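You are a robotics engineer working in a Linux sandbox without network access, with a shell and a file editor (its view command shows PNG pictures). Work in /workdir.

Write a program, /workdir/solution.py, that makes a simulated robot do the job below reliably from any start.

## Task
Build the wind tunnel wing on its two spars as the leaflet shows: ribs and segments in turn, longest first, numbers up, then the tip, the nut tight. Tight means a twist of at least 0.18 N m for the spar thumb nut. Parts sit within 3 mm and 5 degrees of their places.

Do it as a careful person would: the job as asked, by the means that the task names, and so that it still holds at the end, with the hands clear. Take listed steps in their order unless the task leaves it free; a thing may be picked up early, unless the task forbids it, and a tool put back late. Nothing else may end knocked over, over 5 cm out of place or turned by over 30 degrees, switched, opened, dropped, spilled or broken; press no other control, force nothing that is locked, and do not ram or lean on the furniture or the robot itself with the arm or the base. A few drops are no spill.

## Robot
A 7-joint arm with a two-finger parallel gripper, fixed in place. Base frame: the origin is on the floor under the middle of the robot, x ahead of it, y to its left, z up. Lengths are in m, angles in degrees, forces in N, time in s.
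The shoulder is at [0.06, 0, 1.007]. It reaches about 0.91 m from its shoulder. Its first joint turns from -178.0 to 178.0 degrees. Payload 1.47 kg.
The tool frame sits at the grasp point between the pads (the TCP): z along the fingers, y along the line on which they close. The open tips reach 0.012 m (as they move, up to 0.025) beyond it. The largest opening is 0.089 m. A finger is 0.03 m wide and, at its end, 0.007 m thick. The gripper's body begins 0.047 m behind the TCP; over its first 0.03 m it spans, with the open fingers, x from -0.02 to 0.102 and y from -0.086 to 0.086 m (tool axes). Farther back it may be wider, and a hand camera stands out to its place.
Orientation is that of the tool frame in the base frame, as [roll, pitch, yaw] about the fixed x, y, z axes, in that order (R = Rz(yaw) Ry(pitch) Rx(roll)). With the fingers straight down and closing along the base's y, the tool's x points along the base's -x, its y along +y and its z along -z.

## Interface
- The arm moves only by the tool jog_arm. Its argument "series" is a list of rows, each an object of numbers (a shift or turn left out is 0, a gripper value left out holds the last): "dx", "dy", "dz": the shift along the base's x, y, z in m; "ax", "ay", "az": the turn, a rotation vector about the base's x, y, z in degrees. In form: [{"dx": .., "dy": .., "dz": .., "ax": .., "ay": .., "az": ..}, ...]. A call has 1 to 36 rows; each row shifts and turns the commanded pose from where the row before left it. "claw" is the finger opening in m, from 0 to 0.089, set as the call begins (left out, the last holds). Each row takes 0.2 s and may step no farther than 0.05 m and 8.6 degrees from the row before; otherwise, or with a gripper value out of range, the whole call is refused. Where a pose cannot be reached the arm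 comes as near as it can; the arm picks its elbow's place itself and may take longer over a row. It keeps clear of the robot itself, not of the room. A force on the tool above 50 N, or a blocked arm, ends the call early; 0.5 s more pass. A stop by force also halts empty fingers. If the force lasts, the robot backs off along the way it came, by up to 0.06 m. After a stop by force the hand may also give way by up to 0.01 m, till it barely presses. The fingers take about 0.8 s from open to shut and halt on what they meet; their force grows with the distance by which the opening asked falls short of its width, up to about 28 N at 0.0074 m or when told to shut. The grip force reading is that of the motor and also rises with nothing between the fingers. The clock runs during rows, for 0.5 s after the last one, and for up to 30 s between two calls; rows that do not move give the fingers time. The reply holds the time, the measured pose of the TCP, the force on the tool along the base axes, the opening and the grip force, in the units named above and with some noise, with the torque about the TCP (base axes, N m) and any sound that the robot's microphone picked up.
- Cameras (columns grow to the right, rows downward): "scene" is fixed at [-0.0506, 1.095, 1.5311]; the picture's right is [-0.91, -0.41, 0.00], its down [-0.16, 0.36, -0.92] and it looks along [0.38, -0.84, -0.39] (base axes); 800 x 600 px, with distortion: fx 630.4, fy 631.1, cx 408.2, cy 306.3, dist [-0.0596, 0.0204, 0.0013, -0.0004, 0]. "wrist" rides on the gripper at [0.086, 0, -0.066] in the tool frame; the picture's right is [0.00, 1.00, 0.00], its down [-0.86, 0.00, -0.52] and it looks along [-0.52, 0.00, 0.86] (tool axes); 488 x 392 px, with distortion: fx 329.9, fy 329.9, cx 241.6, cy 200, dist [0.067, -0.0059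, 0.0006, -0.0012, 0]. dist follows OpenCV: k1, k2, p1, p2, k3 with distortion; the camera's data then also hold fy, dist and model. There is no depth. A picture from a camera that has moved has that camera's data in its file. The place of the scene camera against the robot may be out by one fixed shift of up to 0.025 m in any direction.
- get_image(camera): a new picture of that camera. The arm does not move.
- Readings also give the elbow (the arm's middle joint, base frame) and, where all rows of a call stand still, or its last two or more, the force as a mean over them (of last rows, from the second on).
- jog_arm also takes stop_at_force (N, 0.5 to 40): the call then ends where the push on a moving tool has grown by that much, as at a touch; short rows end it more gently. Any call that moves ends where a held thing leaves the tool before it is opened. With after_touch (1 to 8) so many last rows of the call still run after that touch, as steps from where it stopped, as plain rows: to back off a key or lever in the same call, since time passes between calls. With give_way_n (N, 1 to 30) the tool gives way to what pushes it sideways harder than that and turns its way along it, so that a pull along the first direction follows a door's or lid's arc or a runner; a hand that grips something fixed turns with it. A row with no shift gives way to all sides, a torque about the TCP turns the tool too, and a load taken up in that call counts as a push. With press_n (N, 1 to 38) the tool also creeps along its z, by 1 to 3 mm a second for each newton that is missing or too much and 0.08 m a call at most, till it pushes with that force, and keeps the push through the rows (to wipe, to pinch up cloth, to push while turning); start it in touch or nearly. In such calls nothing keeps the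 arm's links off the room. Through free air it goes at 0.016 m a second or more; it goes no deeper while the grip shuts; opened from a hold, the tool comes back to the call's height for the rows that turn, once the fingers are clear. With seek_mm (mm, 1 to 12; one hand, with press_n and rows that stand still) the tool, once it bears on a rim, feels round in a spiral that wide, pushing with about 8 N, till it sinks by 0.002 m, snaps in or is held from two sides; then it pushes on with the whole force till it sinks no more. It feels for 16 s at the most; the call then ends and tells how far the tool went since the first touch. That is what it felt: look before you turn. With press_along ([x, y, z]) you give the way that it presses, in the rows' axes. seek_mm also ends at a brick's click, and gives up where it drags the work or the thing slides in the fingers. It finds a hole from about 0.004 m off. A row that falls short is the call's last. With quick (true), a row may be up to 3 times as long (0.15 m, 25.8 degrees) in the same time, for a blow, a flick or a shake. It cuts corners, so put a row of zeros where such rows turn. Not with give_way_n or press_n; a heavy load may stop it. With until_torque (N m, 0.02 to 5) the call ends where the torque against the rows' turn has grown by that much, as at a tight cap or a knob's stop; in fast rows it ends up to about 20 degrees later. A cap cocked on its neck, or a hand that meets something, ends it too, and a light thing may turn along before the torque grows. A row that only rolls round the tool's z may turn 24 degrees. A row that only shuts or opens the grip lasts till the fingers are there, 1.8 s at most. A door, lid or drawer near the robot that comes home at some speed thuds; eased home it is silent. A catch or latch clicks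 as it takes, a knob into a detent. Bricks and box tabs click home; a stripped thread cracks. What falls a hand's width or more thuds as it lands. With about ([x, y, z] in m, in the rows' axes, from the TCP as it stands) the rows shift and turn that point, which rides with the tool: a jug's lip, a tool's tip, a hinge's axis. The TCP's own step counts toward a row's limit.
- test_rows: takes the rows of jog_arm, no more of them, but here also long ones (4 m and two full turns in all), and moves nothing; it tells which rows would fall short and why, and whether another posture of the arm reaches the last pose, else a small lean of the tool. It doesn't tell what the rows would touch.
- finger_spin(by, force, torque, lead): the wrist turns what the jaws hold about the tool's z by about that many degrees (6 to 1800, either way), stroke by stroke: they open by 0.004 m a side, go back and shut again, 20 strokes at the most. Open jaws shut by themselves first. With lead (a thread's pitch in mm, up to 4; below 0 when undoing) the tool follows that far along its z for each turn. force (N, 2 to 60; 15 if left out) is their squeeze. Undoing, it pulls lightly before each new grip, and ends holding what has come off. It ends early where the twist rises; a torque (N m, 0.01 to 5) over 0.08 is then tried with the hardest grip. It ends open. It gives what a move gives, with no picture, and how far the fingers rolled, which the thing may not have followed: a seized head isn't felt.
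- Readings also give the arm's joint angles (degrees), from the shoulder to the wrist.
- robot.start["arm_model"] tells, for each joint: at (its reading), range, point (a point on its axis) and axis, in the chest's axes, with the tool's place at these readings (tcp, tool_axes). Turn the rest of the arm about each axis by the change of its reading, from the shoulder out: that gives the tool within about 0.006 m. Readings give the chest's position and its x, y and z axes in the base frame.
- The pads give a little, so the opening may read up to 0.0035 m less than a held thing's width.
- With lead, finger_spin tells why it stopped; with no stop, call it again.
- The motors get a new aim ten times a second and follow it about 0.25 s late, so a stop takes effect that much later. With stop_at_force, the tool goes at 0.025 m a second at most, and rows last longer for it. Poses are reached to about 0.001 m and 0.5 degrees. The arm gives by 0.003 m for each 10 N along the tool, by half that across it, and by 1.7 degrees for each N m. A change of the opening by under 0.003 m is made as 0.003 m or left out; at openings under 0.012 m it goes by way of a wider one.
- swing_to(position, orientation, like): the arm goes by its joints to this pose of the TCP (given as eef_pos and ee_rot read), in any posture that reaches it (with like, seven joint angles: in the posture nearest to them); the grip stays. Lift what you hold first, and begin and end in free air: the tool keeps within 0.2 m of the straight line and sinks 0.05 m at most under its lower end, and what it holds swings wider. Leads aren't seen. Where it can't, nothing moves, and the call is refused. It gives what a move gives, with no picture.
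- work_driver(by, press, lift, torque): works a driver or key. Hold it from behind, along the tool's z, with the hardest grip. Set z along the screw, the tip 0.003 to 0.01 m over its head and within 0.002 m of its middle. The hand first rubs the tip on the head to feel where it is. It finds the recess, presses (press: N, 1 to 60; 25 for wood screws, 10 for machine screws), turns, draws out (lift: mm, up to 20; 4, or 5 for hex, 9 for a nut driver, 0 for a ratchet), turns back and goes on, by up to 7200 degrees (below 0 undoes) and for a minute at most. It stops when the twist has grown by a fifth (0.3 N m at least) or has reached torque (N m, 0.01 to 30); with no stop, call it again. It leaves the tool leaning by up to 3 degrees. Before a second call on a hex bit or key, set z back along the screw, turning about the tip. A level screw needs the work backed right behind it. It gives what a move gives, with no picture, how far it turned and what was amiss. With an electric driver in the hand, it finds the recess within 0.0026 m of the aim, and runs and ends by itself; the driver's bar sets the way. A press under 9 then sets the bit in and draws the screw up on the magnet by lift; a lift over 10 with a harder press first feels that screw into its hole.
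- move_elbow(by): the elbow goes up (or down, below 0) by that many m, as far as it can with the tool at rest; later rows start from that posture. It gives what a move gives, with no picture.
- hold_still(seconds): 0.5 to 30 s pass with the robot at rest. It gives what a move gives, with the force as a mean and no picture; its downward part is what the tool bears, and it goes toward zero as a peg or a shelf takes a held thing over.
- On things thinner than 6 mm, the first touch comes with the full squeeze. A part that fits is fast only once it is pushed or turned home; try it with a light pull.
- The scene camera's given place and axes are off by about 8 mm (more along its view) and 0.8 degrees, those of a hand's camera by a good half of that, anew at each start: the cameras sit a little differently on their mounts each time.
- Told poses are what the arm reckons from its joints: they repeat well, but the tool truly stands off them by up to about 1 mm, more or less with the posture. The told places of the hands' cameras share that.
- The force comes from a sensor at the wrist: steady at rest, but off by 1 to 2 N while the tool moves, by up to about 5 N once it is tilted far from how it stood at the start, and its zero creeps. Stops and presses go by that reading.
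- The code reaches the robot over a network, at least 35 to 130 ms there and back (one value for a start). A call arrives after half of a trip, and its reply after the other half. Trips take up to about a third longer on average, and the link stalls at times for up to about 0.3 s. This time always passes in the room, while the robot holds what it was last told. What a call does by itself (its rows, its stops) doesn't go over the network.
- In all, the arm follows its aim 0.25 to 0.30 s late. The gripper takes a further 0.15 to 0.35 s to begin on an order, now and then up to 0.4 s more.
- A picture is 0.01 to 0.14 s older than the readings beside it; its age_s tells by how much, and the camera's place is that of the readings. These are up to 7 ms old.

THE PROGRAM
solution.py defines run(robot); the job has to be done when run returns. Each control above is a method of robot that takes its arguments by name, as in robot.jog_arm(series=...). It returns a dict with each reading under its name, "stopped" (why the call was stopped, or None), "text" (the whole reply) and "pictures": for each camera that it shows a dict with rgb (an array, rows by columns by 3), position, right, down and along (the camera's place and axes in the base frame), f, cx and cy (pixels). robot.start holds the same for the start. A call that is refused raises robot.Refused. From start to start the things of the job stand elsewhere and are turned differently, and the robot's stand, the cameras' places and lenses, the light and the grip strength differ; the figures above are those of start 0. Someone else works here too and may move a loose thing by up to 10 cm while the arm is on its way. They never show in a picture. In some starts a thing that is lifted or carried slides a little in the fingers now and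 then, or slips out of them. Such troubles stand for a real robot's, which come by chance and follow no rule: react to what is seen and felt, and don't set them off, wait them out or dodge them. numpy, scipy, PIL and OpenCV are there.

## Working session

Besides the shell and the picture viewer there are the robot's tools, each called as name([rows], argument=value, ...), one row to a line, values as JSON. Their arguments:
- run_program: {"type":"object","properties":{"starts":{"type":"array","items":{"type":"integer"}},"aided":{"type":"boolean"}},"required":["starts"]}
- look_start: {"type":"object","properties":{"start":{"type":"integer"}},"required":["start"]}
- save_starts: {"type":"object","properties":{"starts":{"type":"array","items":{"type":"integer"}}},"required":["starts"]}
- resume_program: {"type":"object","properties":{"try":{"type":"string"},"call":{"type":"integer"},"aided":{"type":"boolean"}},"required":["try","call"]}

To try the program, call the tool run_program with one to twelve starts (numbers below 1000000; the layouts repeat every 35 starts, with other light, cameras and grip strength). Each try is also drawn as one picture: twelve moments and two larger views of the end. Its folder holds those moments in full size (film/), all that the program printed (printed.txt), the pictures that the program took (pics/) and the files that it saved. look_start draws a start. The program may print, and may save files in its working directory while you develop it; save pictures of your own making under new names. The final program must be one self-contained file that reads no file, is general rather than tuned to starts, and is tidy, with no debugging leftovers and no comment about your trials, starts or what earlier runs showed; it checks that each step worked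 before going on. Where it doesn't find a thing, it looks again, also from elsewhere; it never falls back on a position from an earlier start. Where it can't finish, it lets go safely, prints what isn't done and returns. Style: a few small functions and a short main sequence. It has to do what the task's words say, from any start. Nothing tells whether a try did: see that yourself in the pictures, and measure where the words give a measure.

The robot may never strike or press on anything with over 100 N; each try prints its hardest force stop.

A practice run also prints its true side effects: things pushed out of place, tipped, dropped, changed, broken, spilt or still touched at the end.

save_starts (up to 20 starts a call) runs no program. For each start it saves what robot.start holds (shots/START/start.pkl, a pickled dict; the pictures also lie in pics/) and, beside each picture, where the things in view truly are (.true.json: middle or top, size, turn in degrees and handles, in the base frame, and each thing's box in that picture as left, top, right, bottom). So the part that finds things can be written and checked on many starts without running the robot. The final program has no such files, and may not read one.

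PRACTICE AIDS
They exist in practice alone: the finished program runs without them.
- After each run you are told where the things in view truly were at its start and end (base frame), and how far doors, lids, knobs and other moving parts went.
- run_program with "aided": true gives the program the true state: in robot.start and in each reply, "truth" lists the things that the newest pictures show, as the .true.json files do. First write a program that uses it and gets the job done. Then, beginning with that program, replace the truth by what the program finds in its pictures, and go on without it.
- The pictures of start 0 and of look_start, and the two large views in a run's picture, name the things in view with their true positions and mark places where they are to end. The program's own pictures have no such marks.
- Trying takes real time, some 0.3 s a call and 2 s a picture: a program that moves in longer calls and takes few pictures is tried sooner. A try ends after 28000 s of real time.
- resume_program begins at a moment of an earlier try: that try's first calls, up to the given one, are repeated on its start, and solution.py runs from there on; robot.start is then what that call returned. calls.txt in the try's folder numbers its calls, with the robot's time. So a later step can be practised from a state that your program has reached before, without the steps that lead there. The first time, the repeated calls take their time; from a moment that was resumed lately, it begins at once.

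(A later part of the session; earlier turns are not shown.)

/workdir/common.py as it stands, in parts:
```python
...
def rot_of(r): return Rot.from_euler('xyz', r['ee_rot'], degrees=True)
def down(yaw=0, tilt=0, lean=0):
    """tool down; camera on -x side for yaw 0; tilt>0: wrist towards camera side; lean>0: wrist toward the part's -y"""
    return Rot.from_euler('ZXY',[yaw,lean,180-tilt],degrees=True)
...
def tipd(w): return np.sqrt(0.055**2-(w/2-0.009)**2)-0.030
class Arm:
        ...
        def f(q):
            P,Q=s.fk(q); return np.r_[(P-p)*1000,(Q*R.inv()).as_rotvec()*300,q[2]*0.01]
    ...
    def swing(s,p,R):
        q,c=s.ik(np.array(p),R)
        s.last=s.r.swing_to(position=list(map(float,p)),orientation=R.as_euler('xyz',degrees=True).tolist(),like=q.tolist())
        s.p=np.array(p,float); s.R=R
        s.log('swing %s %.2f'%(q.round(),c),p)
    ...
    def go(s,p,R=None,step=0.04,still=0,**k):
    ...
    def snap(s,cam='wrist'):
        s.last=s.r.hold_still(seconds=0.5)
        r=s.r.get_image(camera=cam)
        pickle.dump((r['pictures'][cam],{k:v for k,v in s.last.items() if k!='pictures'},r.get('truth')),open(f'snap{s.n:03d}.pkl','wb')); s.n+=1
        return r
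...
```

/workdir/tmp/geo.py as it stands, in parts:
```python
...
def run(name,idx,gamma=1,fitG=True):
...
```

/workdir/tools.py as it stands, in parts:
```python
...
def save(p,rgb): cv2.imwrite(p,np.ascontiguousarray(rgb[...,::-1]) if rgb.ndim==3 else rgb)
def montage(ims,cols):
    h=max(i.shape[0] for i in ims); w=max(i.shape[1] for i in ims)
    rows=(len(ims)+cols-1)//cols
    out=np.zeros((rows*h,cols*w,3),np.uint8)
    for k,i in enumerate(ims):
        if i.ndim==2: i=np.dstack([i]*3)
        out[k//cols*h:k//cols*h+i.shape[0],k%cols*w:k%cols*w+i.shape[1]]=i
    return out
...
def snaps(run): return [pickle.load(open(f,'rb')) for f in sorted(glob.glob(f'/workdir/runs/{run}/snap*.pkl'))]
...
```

```bash
cd /workdir; cut -c1-220 runs/007_start2/printed.txt | sed 's/T \[.*op 0.0889//'
```

```text
swing [ 22.  10.  -0.  91. -11.  84. -66.] 0.00 [0.55 0.15 1.05] err [-0.3 -0.2 -0.2] [-0.  -0.1  0. ]  F [0.0, 0.0, -0.1]  0.1 q [ 21.  10.   1.  91. -11.  84. -66.] t 4.8
go [0.65 0.12 0.98] err [ 0.2 -0.1  0.1] [-0.  -0.1 -0.1]  F [0.2, 0.0, 0.2]  0.0 q [ 17.  29.  -1.  76. -11.  79. -72.] t 6.3
go [0.65 0.12 0.98] err [-0.4 -0.2 -0.1] [-0.  -0.1  0. ]  F [0.2, 0.1, -0.1]  0.0 q [ 17.  29.  -1.  76. -11.  79. -72.] t 7.1
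go [0.65 0.12 0.98] err [ 0.5  0.3 -0.4] [-0.  -0.1  0. ]  F [0.0, 0.0, 0.0]  0.0 q [ 17.  29.  -1.  76. -11.  79. -72.] t 7.9
go [0.65 0.12 0.98] err [-0.3  0.1  1. ] [-0.  -0.1  0. ]  F [-0.1, 0.3, 0.2]  0.0 q [ 17.  29.  -1.  76. -11.  79. -72.] t 8.7
go [0.65 0.12 0.98] err [-0.1  0.  -0.4] [ 0.1  0.6 -0. ]  F [-0.3, 0.2, -0.1]  0.1 q [ 16.  29.  -1.  75. -11.  80. -72.] t 9.5
[0.65, 0.1201, 0.9795]
[0.65, 0.1201, 0.9796]
[0.65, 0.1201, 0.9796]
go [0.6505 0.12   0.98  ] err [-0.5  0.1 -0.4] [ 0.1  0.6 -0. ]  F [-0.1, 0.2, -0.3]  0.1 q [ 16.  29.  -1.  75. -11.  80. -72.] t 13.6
go [0.651 0.12  0.98 ] err [ 0.4 -0.5 -0.2] [ 0.1  0.6 -0. ]  F [0.2, -0.1, -0.3]  0.1 q [ 16.  30.  -1.  74. -11.  80. -72.] t 14.4
go [0.6515 0.12   0.98  ] err [-0.2 -0.4 -0.2] [ 0.1  0.6 -0. ]  F [0.2, -0.1, -0.3]  0.0 q [ 16.  30.  -1.  74. -11.  80. -72.] t 15.2
go [0.651 0.12  0.98 ] err [ 0.3 -0.4 -0.2] [ 0.1  0.6 -0. ]  F [0.0, 0.0, -0.3]  0.0 q [ 16.  30.  -1.  74. -11.  80. -72.] t 16.0
go [0.6505 0.12   0.98  ] err [ 0.8 -0.4 -0.2] [ 0.1  0.6 -0. ]  F [0.0, -0.1, -0.2]  0.0 q [ 16.  30.  -1.  74. -11.  80. -72.] t 16.8
go [0.65 0.12 0.98] err [-0.5  0.  -0.5] [ 0.1  0.6 -0. ]  F [0.1, 0.1, -0.3]  0.0 q [ 16.  29.  -1.  75. -11.  80. -72.] t 17.7
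go [0.65   0.1205 0.98  ] err [-0.4 -0.6 -0.4] [ 0.1  0.6 -0. ]  F [0.1, 0.2, -0.3]  0.1 q [ 16.  29.  -1.  75. -11.  80. -72.] t 18.5
go [0.65  0.121 0.98 ] err [ 0.1  0.5 -0.4] [ 0.1  0.6 -0. ]  F [0.1, -0.1, -0.2]  0.1 q [ 16.  30.  -1.  75. -11.  80. -72.] t 19.3
go [0.65   0.1205 0.98  ] err [-0.2 -0.5 -0.7] [ 0.1  0.6 -0. ]  F [0.0, -0.1, -0.1]  0.0 q [ 16.  29.  -1.  75. -11.  80. -72.] t 20.1
go [0.65 0.12 0.98] err [-0.2  0.1 -0.6] [ 0.1  0.6 -0. ]  F [0.0, 0.1, -0.2]  0.1 q [ 16.  29.  -1.  75. -11.  80. -72.] t 20.9
go [0.65 0.12 0.96] err [ 0.   0.4 -0.6] [ 0.1  0.6 -0. ]  F [0.1, 0.2, 0.2]  0.0 q [ 16.  30.  -1.  78. -11.  77. -71.] t 22.5
go [0.65 0.12 0.94] err [ 0.3 -0.2 -1.2] [ 0.1  0.7 -0. ]  F [-0.1, 0.1, 0.0]  0.0 q [ 16.  30.  -1.  80. -11.  74. -71.] t 24.1
go [0.65 0.12 0.92] err [ 0.1 -0.3 -1.1] [ 0.1  0.7 -0. ]  F [0.0, 0.1, -0.2]  0.0 q [ 16.  31.  -1.  82. -12.  71. -70.] t 25.8
go [0.65 0.12 0.9 ] err [ 0.2 -0.3 -0.7] [ 0.1  0.6 -0. ]  F [0.3, 0.1, 0.0]  0.1 q [ 16.  32.  -1.  84. -12.  68. -70.] t 27.4
go [0.65 0.12 0.88] err [ 0.1 -0.2 -1.1] [ 0.1  0.7 -0. ]  F [0.2, 0.0, 0.0]  0.0 q [ 16.  33.  -0.  86. -12.  66. -69.] t 29.0
go [0.65 0.12 0.86] err [-0.1 -0.3 -1. ] [ 0.1  0.6 -0. ]  F [0.4, 0.2, -0.3]  0.0 q [ 16.  34.  -0.  87. -12.  63. -69.] t 30.6
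go [0.65 0.12 0.84] err [ 0.2 -0.4 -0.8] [ 0.1  0.7 -0. ]  F [0.2, -0.1, -0.1]  0.0 q [ 16.  36.  -0.  88. -13.  60. -68.] t 32.2
go [0.65 0.12 0.82] err [ 0.   0.  -0.5] [ 0.1  0.6 -0. ]  F [-0.2, 0.0, 0.1]  0.1 q [ 16.  37.  -1.  89. -13.  58. -68.] t 34.0
go [0.65 0.12 0.98] err [-0.3 -0.6 -0.4] [ 0.2  0.6 -0. ]  F [0.2, 0.1, -0.2]  0.0 q [ 15.  29.   1.  75. -12.  80. -72.] t 35.8
0.6258853268856225 every row is in reach
go [0.7  0.12 0.98] err [ 0.5  0.  -0.7] [ 0.1  0.6 -0. ]  F [0.4, 0.3, -0.3]  0.1 q [ 15.  44.   0.  52. -11.  88. -74.] t 37.0
   now 0.6285616968168256
0.6349325526646853 every row is in reach
go [0.71 0.12 0.98] err [ 0.3 -0.4 -0.3] [ 0.1  0.6 -0. ]  F [0.3, 0.0, -0.2]  0.1 q [ 15.  48.   0.  44. -11.  91. -75.] t 37.9
   now 0.6374747582147782
0.6440073416273273 every row is in reach
go [0.72 0.12 0.98] err [ 0.4 -0.3 -0.2] [ 0.1  0.6 -0. ]  F [0.1, -0.1, -0.3]  0.0 q [ 15.  55.  -0.  33. -11.  96. -76.] t 38.9
   now 0.6467060459102968
0.6485547192148619 every row is in reach
go [0.725 0.12  0.98 ] err [-1.  -0.5 -0.7] [0.2 0.4 0. ]  F [0.0, 0.0, -0.3]  0.1 q [ 15.  60.  -2.  22. -10. 100. -78.] t 40.1
   now 0.6488019955161313
0.6531085711461209 would fall short: row 1 (row 1: the arm is stretched; short by 0.006 m and 0.0 degrees; no clear posture reaches the last pose from here; it does with the tool turned by [11.0, -10.0, 2.0] degrees abou
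go [0.73 0.12 0.98] err [-6.1 -0.5 -0.8] [0.1 0.4 0. ]  F [0.2, 0.0, -0.3]  0.2 q [ 15.  60.  -2.  22. -10. 100. -78.] t 41.0
    t: 41.0 ['out of reach, approached as far as the arm can', "joints allow a turn about the tool's z of"]
   now 0.6487582391817199
0.6576687659695192 would fall short: row 1 (row 1: the arm is stretched; short by 0.011 m and 0.0 degrees; no clear posture reaches the last pose from here; it does with the tool turned by [11.0, -10.0, 2.0] degrees abou
go [0.735 0.12  0.98 ] err [-11.1  -0.5  -0.8] [0.1 0.4 0. ]  F [0.1, 0.1, -0.1]  0.1 q [ 15.  60.  -2.  22. -10. 100. -78.] t 41.9
    t: 41.9 ['out of reach, approached as far as the arm can', "joints allow a turn about the tool's z of"]
   now 0.6487582391817199
0.6622351755842352 would fall short: row 1 (row 1: the arm is stretched; short by 0.016 m and 0.0 degrees; no clear posture reaches the last pose from here; it does with the tool turned by [0.0, -15.0, 3.0] degrees about
go [0.74 0.12 0.98] err [-15.8  -0.3  -1.6] [0.2 0.4 0. ]  F [0.2, 0.1, 0.0]  0.1 q [ 15.  62.  -2.  20. -10. 101. -78.] t 42.8
    t: 42.8 ['out of reach, approached as far as the arm can', "joints allow a turn about the tool's z of"]
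   now 0.6487315475048285
t: 42.8
eef_pos: [0.7242, 0.1197, 0.9784]
ee_rot: [-179.6, 11.8, 90.1]
contact_force: [0.2, 0.1, 0.0]
wrist_torque: [-0.02, 0.02, 0.0]
opening: 0.0889
grasp_force: 0.1
joint angles: [14.9, 61.9, -1.9, 20.0, -9.9, 101.2, -77.8]
elbow: [0.3339, 0.0711, 1.099]
out of reach, approached as far as the arm can: row 1 (row 1: the arm is stretched; short by 0.016 m and 0.0 degrees)
joints allow a turn about the tool's z of: [260.0, -100.0]
chest position: [-0.0, -0.0, 1.007]
chest axes: [[1.0, 0.0, 0.0], [0.0, 1.0, 0.0], [0.0, 0.0, 1.0]]
```

```bash
cd /workdir; python3 -c "
import sys; sys.path.insert(0,'tmp')
from geo import *
m,parts,G=run('006_start2',list(range(7))+list(range(14,22)),fitG=False)
for n,p in parts.items(): print(n,p['q'][:2],np.degrees(p['q'][2]))
" | grep -v wing:
```

```text
mount [-0.8707  1.0857 -3.0643] [0.4449 0.1274 0.2832] bias 0.08253583838362247 med 0.18564353820630675
{'t': 0.22, 'te': 0.0005, 'add': 0.0, 'h': 0.28, 'tap': 0.009, 'tap2': 0.008, 'r1': 0.0033, 'r2': 0.0028, 'sp': 0.03}
first wing rib [0.4555 0.1869] 0.2891046304554103
first wing segment [ 0.3876 -0.173 ] 86.23590835552913
second wing rib [0.4568 0.306 ] -2.0134084492590384e-13
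second wing segment [ 0.6042 -0.4577] -178.6829209801398
third wing rib [0.4603 0.0102] 0.341612979058722
third wing segment [ 0.4513 -0.3744] 20.96757349013739
fourth wing rib [0.4617 0.1281] 0.2792964294957238
fourth wing segment [ 0.4494 -0.524 ] 0.660344723350818
fifth wing rib [ 0.4647 -0.048 ] 2.0438597317424318e-13
fifth wing segment [ 0.5857 -0.2561] -6.081100813982964
sixth wing rib [0.466  0.0692] 0.2722060915743202
sixth wing segment [ 0.5027 -0.1822] 5.0332138082686475
seventh wing rib [0.467  0.2459] 0.3303619545682102
seventh wing segment [ 0.4168 -0.2913] 9.810665474487838
wing tip [ 0.6157 -0.334 ] -116.36408922229171
```

```bash
cd /workdir; cat >> common.py <<'E'
def reach(p,R):
    V=np.array(p)-[0.06,0,1.007]; z=R.apply([0,0,1]); a=0.247-V@z; rho=np.sqrt(V@V-(V@z)**2)
    return np.hypot(rho-0.076,a)
def turn_to(a,p,yaw0,yaw1,tilt,lean=0):
    n=int(np.ceil(abs(yaw1-yaw0)/100))or 1; p0=a.p.copy()
    for i in range(1,n+1): a.go(p0+(np.array(p)-p0)*i/n,down(yaw0+(yaw1-yaw0)*i/n,tilt,lean))
def settle(a,p,R):
    for i in range(5):
        e=np.array(p)-a.last['eef_pos']
        if np.linalg.norm(e[:2])<0.0003: break
        a.go(a.p+e*0.7)
E
cat common.py > solution.py; cat >> solution.py <<'E'
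def do(a,hole,yaw,z0,c,rib,seat,lean=0):
    robot=a.r
    w=0.22*c; Rp=Rot.from_euler('z',yaw,degrees=True); R=down(yaw,12,lean)
    T=np.array([*hole,z0])+Rp.apply([-0.0114,0,-0.0019 if rib else 0.0051+0.025*np.sin(np.radians(abs(lean)))])
    g=T-R.apply([0,0,tipd(w)])
    a.go(g+[0,0,0.06],R,claw=w+0.014); a.snap()
    a.go(g+[0,0,0.012]); a.go(g,step=0.003,stop_at_force=3)
    a.go(g,claw=0.0,still=5)
    P=np.array(a.last['eef_pos']);Q=rot_of(a.last)
    hp=Q.inv().apply(np.array([*hole,z0])-P); hR=Q.inv()*Rp
    print('in hand',hp,hR.as_euler('xyz',degrees=True))
    a.snap()
    a.go(g+[0,0,0.06]); a.snap(); print(a.last['contact_force'])
    a.go([g[0],g[1],1.02])
    turn_to(a,[0.55,0.0,1.02],yaw,-90,12,lean)
    Rg=Rot.from_euler('z',-90.2,degrees=True)*hR.inv()
    at=lambda z:np.array([0.6511,-0.0853,z])-Rg.apply(hp)
    a.go(at(0.975),Rg); a.go(at(0.96)); settle(a,at(0.96),Rg); a.snap()
    for z in (0.95,0.94,0.93,0.90,0.86,0.82,0.78,seat+(0.008 if rib else 0.002)):
        r=a.go(a.p+[0,0,at(z)[2]-a.p[2]],step=0.004,stop_at_force=4)
        if r['stopped']: break
    a.snap()
    if r['stopped']: return False
    a.go(a.p,claw=w+0.014,still=4); a.snap()
    a.go(a.p+[0,0.05,0.03]); a.snap()
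    a.go(a.p+[0,0,0.2])
    return True
def run(robot):
    a=Arm(robot)
    a.swing([0.42,0.18,1.05],down(0,12))
    if not do(a,(0.4555,0.1869),0.3,0.744,0.16,True,0.748): return
    turn_to(a,[0.42,-0.1,1.0],-90,86.2-360,12)
    do(a,(0.3876,-0.173),86.2-360,0.73,0.16,False,0.753)
E
```

```text
(no output)
```

run_program(starts=[2])

```text
start 2: the program ran to its end; ended at 31 s after 23 calls; force stops 0; side effects: wing rib1 is still touched; picture: runs/008_start2/film.png
truly, at the start (base frame, m): first wing rib middle [0.491, 0.188, 0.746], turned 0.0 degrees; first wing segment middle [0.39, -0.137, 0.74], turned 86.0 degrees; second wing rib middle [0.49, 0.306, 0.746], turned 0.0 degrees; second wing segment middle [0.572, -0.458, 0.741], turned -179.0 degrees; third wing rib middle [0.492, 0.011, 0.746], turned 0.0 degrees; third wing segment middle [0.481, -0.363, 0.74], turned 21.0 degrees; fourth wing rib middle [0.491, 0.129, 0.746], turned 0.0 degrees; fourth wing segment middle [0.479, -0.523, 0.74], turned 1.0 degrees; fifth wing rib middle [0.492, -0.048, 0.746], turned 0.0 degrees; fifth wing segment middle [0.613, -0.258, 0.74], turned -6.0 degrees; sixth wing rib middle [0.491, 0.07, 0.746], turned 0.0 degrees; sixth wing segment middle [0.528, -0.18, 0.74], turned 5.0 degrees; seventh wing rib middle [0.49, 0.247, 0.746], turned 0.0 degrees; seventh wing segment middle [0.44, -0.287, 0.74], turned 10.0 degrees; wing tip middle [0.607, -0.353, 0.736], turned -117.0 degrees; spar thumb nut middle [0.437, -0.45, 0.737], turned 65.0 degrees
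truly, at the end (base frame, m): first wing rib middle [0.651, -0.121, 0.941], turned -89.0 degrees; first wing segment middle [0.39, -0.137, 0.74], turned 86.0 degrees; second wing rib middle [0.49, 0.307, 0.746], turned 0.0 degrees; second wing segment middle [0.572, -0.458, 0.741], turned -179.0 degrees; third wing rib middle [0.492, 0.012, 0.746], turned 0.0 degrees; third wing segment middle [0.481, -0.363, 0.74], turned 21.0 degrees; fourth wing rib middle [0.491, 0.13, 0.746], turned 0.0 degrees; fourth wing segment middle [0.479, -0.523, 0.74], turned 1.0 degrees; fifth wing rib middle [0.492, -0.047, 0.746], turned 0.0 degrees; fifth wing segment middle [0.613, -0.258, 0.74], turned -6.0 degrees; sixth wing rib middle [0.491, 0.071, 0.746], turned 0.0 degrees; sixth wing segment middle [0.528, -0.18, 0.74], turned 5.0 degrees; seventh wing rib middle [0.49, 0.248, 0.746], turned 0.0 degrees; seventh wing segment middle [0.44, -0.287, 0.74], turned 10.0 degrees; wing tip middle [0.607, -0.353, 0.736], turned -117.0 degrees; spar thumb nut middle [0.437, -0.45, 0.737], turned 65.0 degrees
swing [  30.  -23.   -0.  129.   -7.   64. -148.] 0.00 [0.42 0.18 1.05] err [-0.2  0.4 -0.5] [ 0.1 -0.  -0.1]  F [0.0, 0.1, 0.1] T [-0.01, 0.0, 0.0] op 0.0889 0.1 q [  32.  -23.   -2.  129.   -7.   64. -147.] t 6.4
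go [0.439  0.1868 0.8259] err [ 0.2 -0.3 -0.7] [0.1 0.1 0. ]  F [0.2, 0.1, 0.1] T [-0.01, 0.01, -0.01] op 0.0486 0.0 q [  30.    0.   -3.  147.  -14.   23. -141.] t 8.2
go [0.439  0.1868 0.7779] err [-0.2 -0.1 -0.6] [0.2 0.  0. ]  F [0.0, 0.1, 0.1] T [-0.01, 0.0, 0.01] op 0.0486 0.0 q [  30.    8.   -4.  148.  -19.   14. -136.] t 10.4
go [0.439  0.1868 0.7659] err [ 0.2 -0.1 -0.5] [0.2 0.  0. ]  F [0.1, 0.2, 0.1] T [-0.01, 0.0, 0.0] op 0.0486 0.0 q [  30.   11.   -5.  147.  -21.   12. -135.] t 12.0
go [0.439  0.1868 0.7659] err [ 0.3 -0.1 -0.3] [0.2 0.  0. ]  F [0.2, 0.1, 0.0] T [0.0, 0.01, 0.0] op 0.0353 19.7 q [  30.   11.   -5.  147.  -21.   12. -135.] t 14.4
in hand [-0.0114  0.      0.0245] [ 179.7955  -11.9999 -179.9575]
go [0.439  0.1868 0.8259] err [-0.  -0.3 -0.5] [0.2 0.  0. ]  F [0.2, 0.5, -0.2] T [-0.07, 0.0, -0.01] op 0.0353 19.7 q [  28.   -0.   -1.  147.  -14.   23. -141.] t 16.6
[0.2, 0.3, -0.1]
go [0.439  0.1868 1.02  ] err [ 0.2 -1.  -0.1] [0.2 0.  0. ]  F [0.4, 0.1, -0.1] T [-0.01, 0.05, 0.0] op 0.0353 20.1 q [  30.  -19.   -1.  130.   -7.   58. -148.] t 19.5
go [0.55 0.   1.02] err [-0.1 -0.9 -0.6] [-0.1 -0.   0.2]  F [0.0, 0.2, -0.2] T [-0.04, -0.01, 0.01] op 0.0353 19.7 q [ 11.   3.  -6. 106. -12.  73. -81.] t 22.6
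go [ 0.651  -0.0691  0.9966] err [ 0.3 -1.1 -0.2] [-0.1  0.   0.1]  F [0.1, -0.1, 0.0] T [0.0, 0.0, 0.0] op 0.0353 19.6 q [  5.  24.  -9.  82.  -9.  74. -91.] t 24.0
go [ 0.651  -0.0691  0.9816] err [-0.1 -0.2  0. ] [-0.2  0.   0.1]  F [0.0, 0.2, 0.0] T [-0.04, -0.02, 0.01] op 0.0353 19.8 q [  5.  24.  -9.  85.  -9.  71. -90.] t 24.8
go [ 0.651  -0.0691  0.9716] err [-0.5 -0.4 -0.5] [-0.1  0.1  0.1]  F [0.1, 0.2, -0.5] T [-0.01, 0.01, 0.01] op 0.0353 19.7 q [  5.  24.  -9.  86.  -9.  70. -90.] t 27.2
go [ 0.651  -0.0691  0.9616] err [-0.  -0.6 -0.4] [-0.1  0.   0.1]  F [-0.1, 0.4, -0.3] T [-0.06, -0.02, 0.01] op 0.0353 19.5 q [  5.  24.  -9.  87.  -9.  68. -90.] t 28.4
go [ 0.651  -0.0691  0.9516] err [-0.1 -0.5  8.7] [-0.1  0.1  0.1] stopped in row 3: the force on the tool  F [-0.3, 0.5, -0.1] T [-0.07, -0.01, 0.02] op 0.0353 19.9 q [  5.  24.  -9.  87.  -9.  68. -90.] t 29.5
     ["joints allow a turn about the tool's z of", 'stopped in row 3']
```

```bash
cd /workdir; cut -c1-220 runs/008_start2/printed.txt | sed 's/q \[.*//' ; python3 -c "
from tools import *
S=snaps('008_start2')
save('tmp/m1.png',montage([s[0]['rgb'] for s in S],4))"
```

```text
swing [  30.  -23.   -0.  129.   -7.   64. -148.] 0.00 [0.42 0.18 1.05] err [-0.2  0.4 -0.5] [ 0.1 -0.  -0.1]  F [0.0, 0.1, 0.1] T [-0.01, 0.0, 0.0] op 0.0889 0.1 
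go [0.439  0.1868 0.8259] err [ 0.2 -0.3 -0.7] [0.1 0.1 0. ]  F [0.2, 0.1, 0.1] T [-0.01, 0.01, -0.01] op 0.0486 0.0 
go [0.439  0.1868 0.7779] err [-0.2 -0.1 -0.6] [0.2 0.  0. ]  F [0.0, 0.1, 0.1] T [-0.01, 0.0, 0.01] op 0.0486 0.0 
go [0.439  0.1868 0.7659] err [ 0.2 -0.1 -0.5] [0.2 0.  0. ]  F [0.1, 0.2, 0.1] T [-0.01, 0.0, 0.0] op 0.0486 0.0 
go [0.439  0.1868 0.7659] err [ 0.3 -0.1 -0.3] [0.2 0.  0. ]  F [0.2, 0.1, 0.0] T [0.0, 0.01, 0.0] op 0.0353 19.7 
in hand [-0.0114  0.      0.0245] [ 179.7955  -11.9999 -179.9575]
go [0.439  0.1868 0.8259] err [-0.  -0.3 -0.5] [0.2 0.  0. ]  F [0.2, 0.5, -0.2] T [-0.07, 0.0, -0.01] op 0.0353 19.7 
[0.2, 0.3, -0.1]
go [0.439  0.1868 1.02  ] err [ 0.2 -1.  -0.1] [0.2 0.  0. ]  F [0.4, 0.1, -0.1] T [-0.01, 0.05, 0.0] op 0.0353 20.1 
go [0.55 0.   1.02] err [-0.1 -0.9 -0.6] [-0.1 -0.   0.2]  F [0.0, 0.2, -0.2] T [-0.04, -0.01, 0.01] op 0.0353 19.7 
go [ 0.651  -0.0691  0.9966] err [ 0.3 -1.1 -0.2] [-0.1  0.   0.1]  F [0.1, -0.1, 0.0] T [0.0, 0.0, 0.0] op 0.0353 19.6 
go [ 0.651  -0.0691  0.9816] err [-0.1 -0.2  0. ] [-0.2  0.   0.1]  F [0.0, 0.2, 0.0] T [-0.04, -0.02, 0.01] op 0.0353 19.8 
go [ 0.651  -0.0691  0.9716] err [-0.5 -0.4 -0.5] [-0.1  0.1  0.1]  F [0.1, 0.2, -0.5] T [-0.01, 0.01, 0.01] op 0.0353 19.7 
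go [ 0.651  -0.0691  0.9616] err [-0.  -0.6 -0.4] [-0.1  0.   0.1]  F [-0.1, 0.4, -0.3] T [-0.06, -0.02, 0.01] op 0.0353 19.5 
go [ 0.651  -0.0691  0.9516] err [-0.1 -0.5  8.7] [-0.1  0.1  0.1] stopped in row 3: the force on the tool  F [-0.3, 0.5, -0.1] T [-0.07, -0.01, 0.02] op 0.0353 19.9 
     ["joints allow a turn about the tool's z of", 'stopped in row 3']
```

View /workdir/tmp/m1.png

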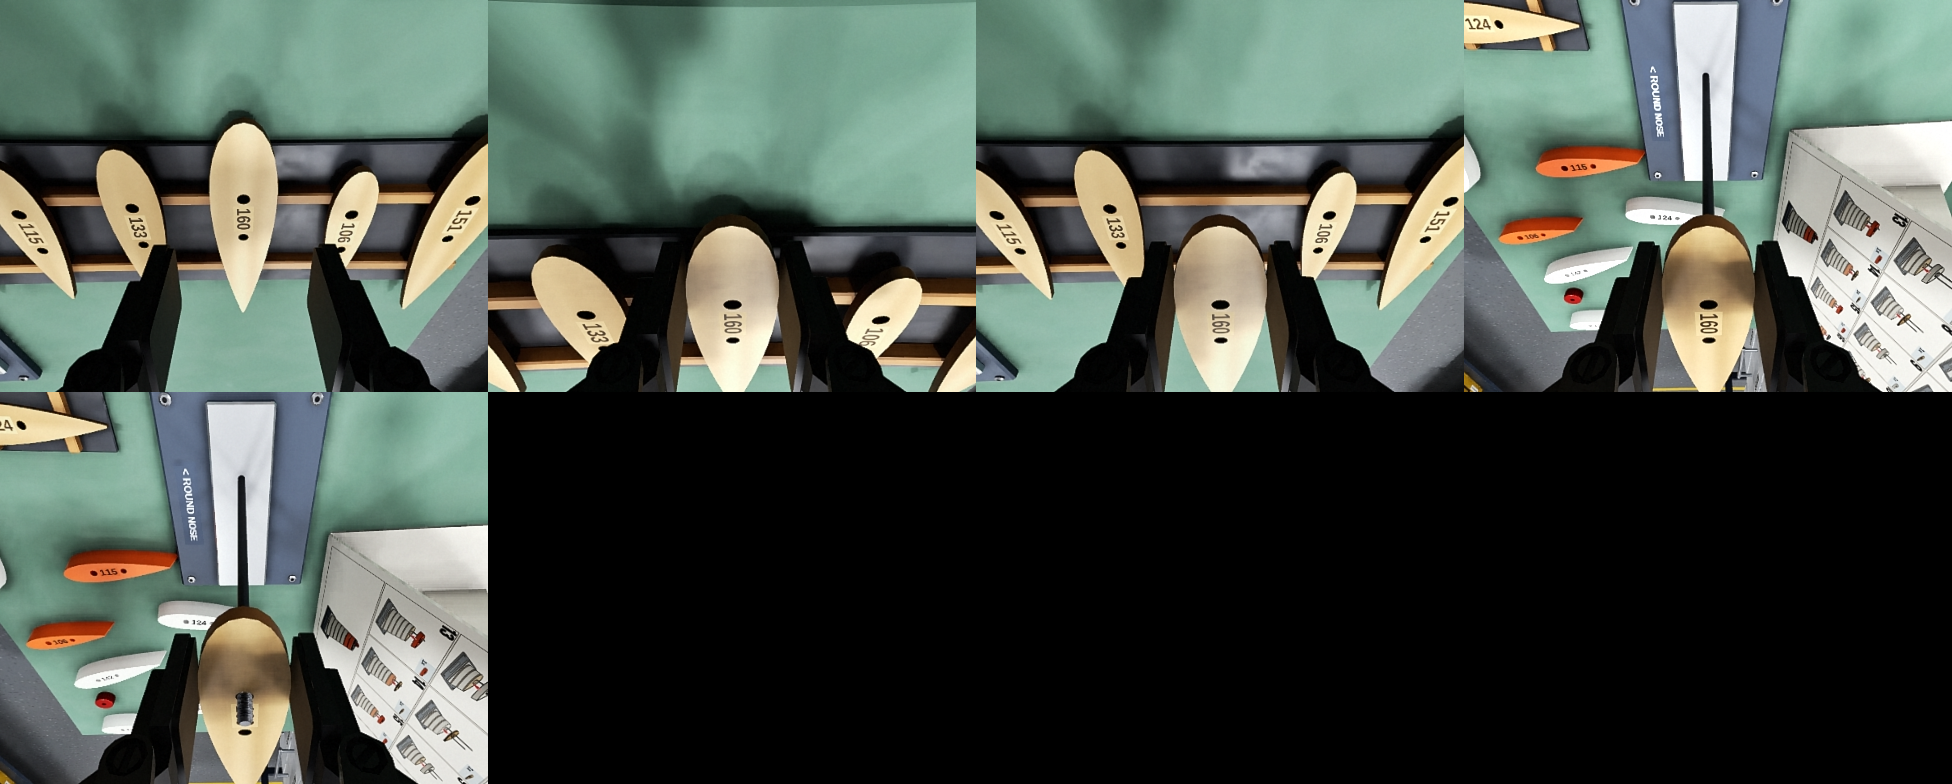

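```bash
cd /workdir; tail -4 runs/008_start2/calls.txt; cat common.py > solution.py; cat >> solution.py <<'E'
def run(robot):
    a=Arm(robot)
    for i in range(6):
        a.go(a.p+[0,0,-0.001],still=2)
        if a.last['contact_force'][2]>9: break
    a.snap()
    if a.last['contact_force'][2]>5: return
    for z in (0.90,0.86,0.82,0.78,0.756):
        r=a.go(a.p+[0,0,z+0.0216-a.p[2]],step=0.004,stop_at_force=6)
        if r['stopped']: break
    a.snap(); a.snap('scene')
    a.go(a.p,claw=0.05,still=4); a.snap()
    a.go(a.p+[0,0.05,0.03]); a.snap()
    a.go(a.p+[0,0,0.2]); a.snap()
E
```

```text
20 28.4 s jog_arm
21 29.5 s jog_arm
22 30.6 s hold_still
23 30.6 s get_image
```

resume_program(try="008_start2", call=22)

```text
start 2: the program ran to its end; ended at 39 s after 8 calls; force stops 0; side effects: wing rib1 is still touched; picture: runs/009_start2/film.png
truly, at the start (base frame, m): first wing rib middle [0.491, 0.188, 0.746], turned 0.0 degrees; first wing segment middle [0.39, -0.137, 0.74], turned 86.0 degrees; second wing rib middle [0.49, 0.306, 0.746], turned 0.0 degrees; second wing segment middle [0.572, -0.458, 0.741], turned -179.0 degrees; third wing rib middle [0.492, 0.011, 0.746], turned 0.0 degrees; third wing segment middle [0.481, -0.363, 0.74], turned 21.0 degrees; fourth wing rib middle [0.491, 0.129, 0.746], turned 0.0 degrees; fourth wing segment middle [0.479, -0.523, 0.74], turned 1.0 degrees; fifth wing rib middle [0.492, -0.048, 0.746], turned 0.0 degrees; fifth wing segment middle [0.613, -0.258, 0.74], turned -6.0 degrees; sixth wing rib middle [0.491, 0.07, 0.746], turned 0.0 degrees; sixth wing segment middle [0.528, -0.18, 0.74], turned 5.0 degrees; seventh wing rib middle [0.49, 0.247, 0.746], turned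 0.0 degrees; seventh wing segment middle [0.44, -0.287, 0.74], turned 10.0 degrees; wing tip middle [0.607, -0.353, 0.736], turned -117.0 degrees; spar thumb nut middle [0.437, -0.45, 0.737], turned 65.0 degrees
truly, at the end (base frame, m): first wing rib middle [0.652, -0.121, 0.941], turned -89.0 degrees; first wing segment middle [0.39, -0.137, 0.74], turned 86.0 degrees; second wing rib middle [0.49, 0.307, 0.746], turned 0.0 degrees; second wing segment middle [0.572, -0.458, 0.741], turned -179.0 degrees; third wing rib middle [0.492, 0.012, 0.746], turned 0.0 degrees; third wing segment middle [0.481, -0.363, 0.74], turned 21.0 degrees; fourth wing rib middle [0.491, 0.13, 0.746], turned 0.0 degrees; fourth wing segment middle [0.479, -0.523, 0.74], turned 1.0 degrees; fifth wing rib middle [0.492, -0.047, 0.746], turned 0.0 degrees; fifth wing segment middle [0.613, -0.258, 0.74], turned -6.0 degrees; sixth wing rib middle [0.491, 0.071, 0.746], turned 0.0 degrees; sixth wing segment middle [0.528, -0.18, 0.74], turned 5.0 degrees; seventh wing rib middle [0.49, 0.248, 0.746], turned 0.0 degrees; seventh wing segment middle [0.44, -0.287, 0.74], turned 10.0 degrees; wing tip middle [0.607, -0.353, 0.736], turned -117.0 degrees; spar thumb nut middle [0.437, -0.45, 0.737], turned 65.0 degrees
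go [ 0.6511 -0.0696  0.9594] err [0.1 0.1 0.9] [-0.1 -0.1  0. ]  F [0.4, 0.2, 1.7] T [-0.08, 0.02, 0.01] op 0.0353 19.9 q [  5.  24.  -9.  87.  -9.  68. -90.] t 31.8
go [ 0.6511 -0.0696  0.9584] err [0.1 0.1 1.9] [-0.1 -0.1  0. ]  F [-0.4, 0.3, 3.5] T [-0.09, 0.01, 0.0] op 0.0353 19.9 q [  5.  24.  -9.  87.  -9.  68. -90.] t 33.0
go [ 0.6511 -0.0696  0.9574] err [0.2 0.1 2.9] [-0.2 -0.2  0. ]  F [-1.0, 0.1, 4.8] T [-0.08, 0.02, 0.0] op 0.0353 20.0 q [  5.  24.  -9.  87.  -9.  68. -90.] t 34.2
go [ 0.6511 -0.0696  0.9564] err [0.2 0.1 3.9] [-0.2 -0.3  0.1]  F [0.3, 1.0, 5.7] T [-0.15, -0.01, 0.01] op 0.0353 20.0 q [  5.  24.  -9.  88.  -9.  68. -90.] t 35.4
    t: 35.4 ["joints allow a turn about the tool's z of"]
go [ 0.6513 -0.0695  0.9593] err [0.  0.  0.9] [-0.  -0.1  0. ]  F [-0.1, 0.7, 7.1] T [-0.11, 0.01, 0.0] op 0.0353 20.0 q [  5.  24.  -9.  88.  -9.  68. -90.] t 36.6
go [ 0.6513 -0.0695  0.9583] err [0.  0.  1.9] [-0.  -0.1 -0.1]  F [-0.7, 1.0, 8.5] T [-0.16, 0.01, 0.0] op 0.0353 19.5 q [  5.  24.  -9.  88.  -9.  68. -90.] t 37.8
```

```bash
cd /workdir; cat > vis.py <<'E'
import numpy as np, cv2
from collections import namedtuple
from functools import lru_cache
from scipy.ndimage import gaussian_filter1d
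from scipy.optimize import least_squares
from scipy.spatial.transform import Rotation

TABLE = 0.730
Part = namedtuple('Part', 'name colour chord top_chord height')
PARTS = []
for n, c in enumerate(np.linspace(0.160, 0.106, 7)):
    PARTS.append(Part(f'rib {c * 1000:.0f}', 'wood', c, c, 0.005))
    PARTS.append(Part(f'segment {c * 1000:.0f}', 'white' if n < 5 else 'orange', c, c - 0.009, 0.021))
PARTS.append(Part('tip', 'black', 0.097, 0.091, 0.012))
SPAR_GAP = 0.030

def pose(xyz=(0, 0, 0), yaw=0.0, pitch=0.0, roll=0.0):
    T = np.eye(4)
    T[:3, :3] = Rotation.from_euler('ZXY', [yaw, roll, pitch], degrees=True).as_matrix()
    T[:3, 3] = xyz
    return T

def nudge(x):
    """shift in mm and rotation vector in degrees"""
    T = np.eye(4)
    T[:3, :3] = cv2.Rodrigues(np.radians(x[3:6]))[0]
    T[:3, 3] = np.asarray(x[:3]) / 1000
    return T

def apply(T, points):
    return np.asarray(points) @ T[:3, :3].T + T[:3, 3]

def unit(v):
    return v / np.maximum(np.linalg.norm(v, axis=-1, keepdims=True), 1e-12)

class View:
    def __init__(self, picture):
        self.image = picture['rgb'].astype(np.float32) / 255
        self.told = np.eye(4)
        self.told[:3] = np.array([picture[k] for k in ('right', 'down', 'along', 'position')]).T
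        self.focal = np.array([picture['f'], picture['fy']])
        self.centre = np.array([picture['cx'], picture['cy']])
        self.dist = np.array(picture['dist'], float)

    def project(self, points, mount):
        camera = self.told @ mount
        local = (points - camera[:3, 3]) @ camera[:3, :3]
        x, y = np.clip(local[:, :2] / np.maximum(local[:, 2:], 1e-3), -2, 2).T
        k1, k2, p1, p2 = self.dist[:4]
        r = x * x + y * y
        gain = 1 + k1 * r + k2 * r * r
        return np.c_[x * gain + 2 * p1 * x * y + p2 * (r + 2 * x * x),
                     y * gain + p1 * (r + 2 * y * y) + 2 * p2 * x * y] * self.focal + self.centre

    def find_edges(self, pixels, normals, span):
        steps = np.arange(-span - 2, span + 2.01, 0.25)
        grid = (pixels[:, None] + steps[:, None] * normals[:, None]).astype(np.float32)
        profile = cv2.remap(self.image, grid[..., 0], grid[..., 1], cv2.INTER_CUBIC)
        slope = 4 * np.linalg.norm(gaussian_filter1d(profile, 2.4, axis=1, order=1), axis=2)
        peaks = (slope[:, 8:-8] >= slope[:, 7:-9]) & (slope[:, 8:-8] >= slope[:, 9:-7])
        score = peaks * (np.sqrt(slope) * np.exp(-0.5 * (steps / span) ** 2))[:, 8:-8]
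        i, k = np.arange(len(pixels)), score.argmax(1) + 8
        a, b, c = slope[i, k - 1], slope[i, k], slope[i, k + 1]
        offset = steps[k] + 0.125 * np.clip((a - c) / (a - 2 * b + c - 1e-9), -1, 1)
        return offset, np.clip(b / 0.06, 0, 1) * peaks.any(1)

def airfoil(chord):
    u = (1 - np.cos(np.linspace(0, np.pi, 19))) / 2
    half = 1.095 * chord * (0.2969 * np.sqrt(u) - 0.126 * u - 0.3516 * u**2 + 0.2843 * u**3 - 0.1036 * u**4) + 0.0006 * u
    return np.c_[(np.r_[u, u[::-1]] - 0.28) * chord, np.r_[-half, half[::-1]]]

def circle(x, radius):
    a = np.linspace(0, 2 * np.pi, 9)
    return np.c_[x + radius * np.cos(a), radius * np.sin(a)]

def along(line, z):
    a, b = line[:-1], line[1:]
    keep = np.linalg.norm(b - a, axis=1) > 0.0015
    a, b = a[keep], b[keep]
    points = np.concatenate([a + (b - a) * f for f in (0.17, 0.5, 0.83)])
    return np.c_[points, np.full(len(points), z), np.tile(unit(b - a), (3, 1)), np.zeros(len(points))]

def ring(x, radius, z, way):
    a = way*np.linspace(0, 2 * np.pi, 20, endpoint=False)
    return np.c_[x + radius * np.cos(a), radius * np.sin(a), 0*a+z, -way*np.sin(a), way*np.cos(a), 0*a]

@lru_cache(None)
def edge_model(part):
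    top = np.r_[along(airfoil(part.top_chord), part.height), ring(0, 0.0035, part.height, -1), ring(SPAR_GAP, 0.003, part.height, -1)]
    return top, along(airfoil(part.chord), 0)

def visible_edges(part, T, eye):
    top, foot = edge_model(part)
    local_eye = apply(np.linalg.inv(T), eye)
    facing = np.sum(np.cross(foot[:, 3:], [0, 0, 1]) * unit(local_eye - foot[:, :3]), 1) > 0.15
    return np.r_[top, foot[facing]] if part.colour != 'wood' else top

def fit(x, scene, spans, prior):
    """scene(x) -> list of (view, mount, T, edges); last param = bias"""
    x0 = np.array(x, float)
    for span in spans:
        found = []
        for view, mount, T, edges in scene(x):
            pixels = view.project(apply(T, edges[:, :3]), mount)
            way = unit(view.project(apply(T, edges[:, :3] + 1e-4 * edges[:, 3:]), mount) - pixels)
            normals = np.c_[way[:, 1], -way[:, 0]]
            offset, weight = view.find_edges(pixels, normals, span)
            inside = np.all((pixels > 4) & (pixels < np.array(view.image.shape[1::-1]) - 5), 1)
            found.append((edges[:, :3], pixels + offset[:, None] * normals, normals, weight * inside))
        def misses(x):
            return np.concatenate([np.sum((view.project(apply(T, points), mount) - target) * normals, 1) + x[-1]
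                                   for (view, mount, T, _), (points, target, normals, _) in zip(scene(x), found)])
        strength = np.concatenate([f[3] for f in found])
        for _ in range(3):
            miss = misses(x)
            J = np.array([(misses(x + 0.01 * e) - miss) / 0.01 for e in np.eye(len(x))]).T
            w = strength / (1 + (miss / max(0.4, span / 4)) ** 2)
            H = J.T @ (J * w[:, None]) + np.diag(1 / np.square(prior))
            x = x - np.linalg.solve(H, J.T @ (w * miss) + (x - x0) / np.square(prior))
    return x, np.sum(strength * (abs(miss) < 0.8)) / len(miss), np.sqrt(np.diag(np.linalg.inv(H)))
E
cat > tmp/ih.py <<'E'
import sys; sys.path.insert(0,'/workdir')
from tools import *
from vis import *
M=nudge([-0.9,1.1,-3.0,.445,.13,.28])
def tool(l):
    T=np.eye(4);T[:3,:3]=Rotation.from_euler('xyz',l['ee_rot'],degrees=True).as_matrix();T[:3,3]=l['eef_pos'];return T
def desc(T): return np.r_[T[:3,3]*1000,Rotation.from_matrix(T[:3,:3]).as_euler('ZXY',degrees=True)].round(2)
def inhand(s,part,H0,prior=(5,5,5,5,5,5,.3)):
    v=View(s[0]);T0=tool(s[1])@H0
    E=visible_edges(part,T0,v.told[:3,3]); u=v.project(apply(T0,E[:,:3]),M); E=E[u[:,1]<385]
    x,q,sd=fit(np.zeros(7),lambda x:[(v,M,T0@nudge(x),E)],(8,4,2,2),np.array(prior))
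    return x,q,sd,T0@nudge(x),v,E
def draw(v,T,E,box=(150,190,340,392),k=4):
    im=cv2.resize((v.image[box[1]:box[3],box[0]:box[2]]*255).astype(np.uint8),None,fx=k,fy=k,interpolation=cv2.INTER_CUBIC)
    for p in (v.project(apply(T,E[:,:3]),M)-box[:2]+.5)*k-.5: cv2.circle(im,tuple(np.round(p).astype(int)),1,(255,0,255),-1)
    return im
if __name__=='__main__':
    S=snaps('008_start2')+snaps('009_start2')
    H0=np.linalg.inv(tool(S[1][1]))@pose([0.4555,0.1869,0.744],0.3)
    ims=[]
    for s in S[1:]:
        x,q,sd,T,v,E=inhand(s,PARTS[0],H0)
        print(x.round(2),round(q,2),sd.round(2),desc(T)); ims.append(draw(v,T,E,k=3))
    x,q,sd,T,v,E=inhand(S[0],PARTS[0],np.linalg.inv(tool(S[0][1]))@pose([0.4555,0.1869,0.744],0.3)); print(x.round(2),q,desc(T))
    save('tmp/m1.png',montage(ims[1:4],3))
E
python3 tmp/ih.py
```

```text
[ 0.32 -0.24 -0.22  0.18  0.1   0.53 -0.12] 1.0 [0.5  0.09 0.31 0.97 0.2  0.16 0.12] [455.82 186.67 743.78   0.83   0.19   0.1 ]
[ 0.43  0.23 -0.08  0.24  0.11  0.55 -0.1 ] 0.98 [0.51 0.09 0.32 0.98 0.21 0.16 0.12] [455.93 187.23 803.72   0.85   0.24   0.11]
[ 1.4  -0.43 -0.09  0.21  0.07  0.56 -0.11] 0.97 [0.52 0.09 0.33 0.98 0.21 0.16 0.12] [650.21 -87.24 959.44 -89.56   0.12  -0.03]
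[ 0.88 -0.44 -0.    0.26  0.14  0.55 -0.07] 0.92 [0.56 0.09 0.35 1.02 0.22 0.16 0.14] [650.7  -86.72 938.73 -89.57   0.17   0.04]
[ 1.38 -0.29 -0.06  0.18  0.11  0.6  -0.09] 0.91 [0.55 0.09 0.35 1.   0.21 0.16 0.13] [651.29 -87.2  938.64 -89.53   0.47  -0.19]
[ 0.53  0.23 -0.1   0.28 -0.02 -0.06 -0.16] 1.0 [456.03 187.13 743.9    0.24   0.28  -0.02]
```

View /workdir/tmp/m1.png

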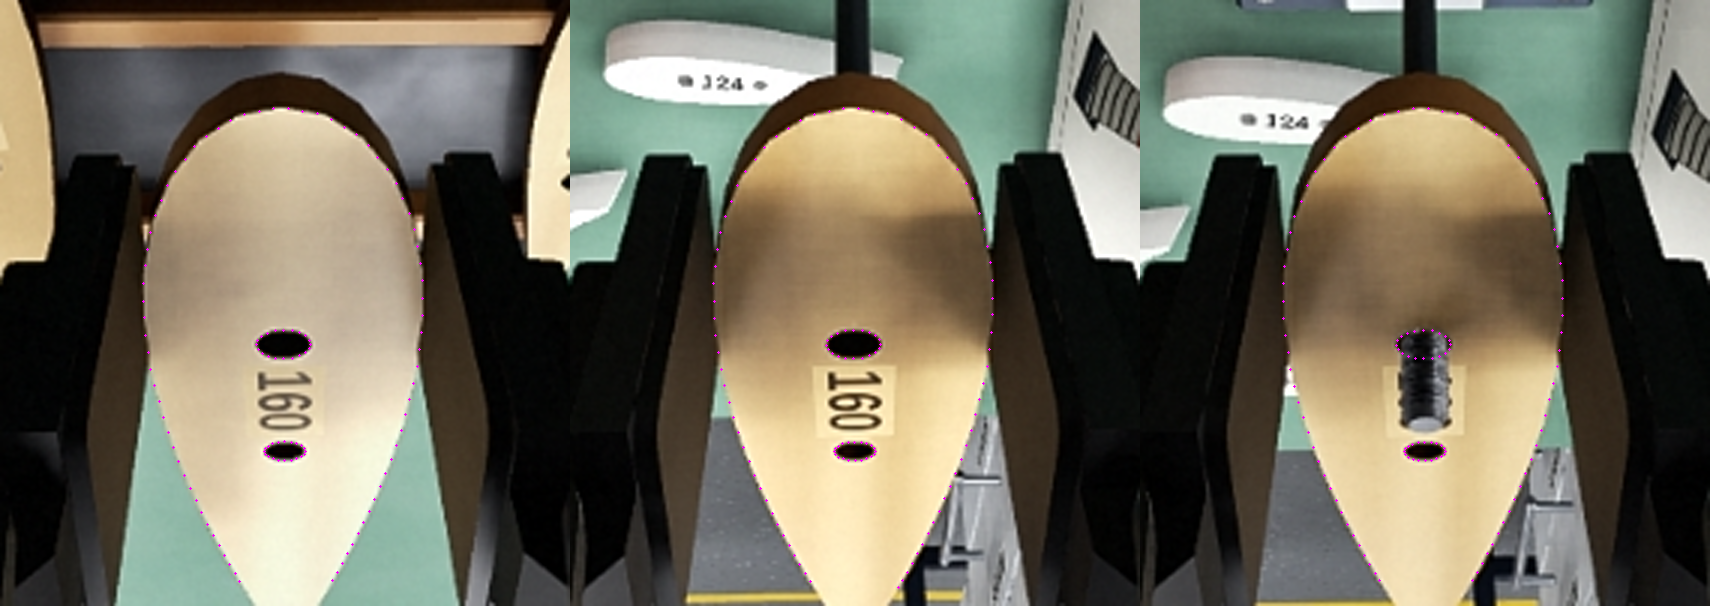

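```bash
cd /workdir; cat common.py > solution.py; cat >> solution.py <<'E'
def run(robot):
    a=Arm(robot)
    R=down(-90,12)
    a.swing([0.55,0.15,1.05],R)
    a.go([0.62,0.0,1.0],R)
    for k in range(5):
        for i in range(3):
            r=a.snap(); p=r['pictures']['wrist']; l=a.last; Q=rot_of(l).inv()
            print('   ',l['eef_pos'],l['ee_rot'],p['position'],Q.apply(p['position']-l['eef_pos']),Q.apply(p['along']),Q.apply(p['right']),p['age_s'])
        a.go(a.p+[0,0,-0.001] if k<2 else a.p+[0.002,0,0])
E
```

```text
(no output)
```

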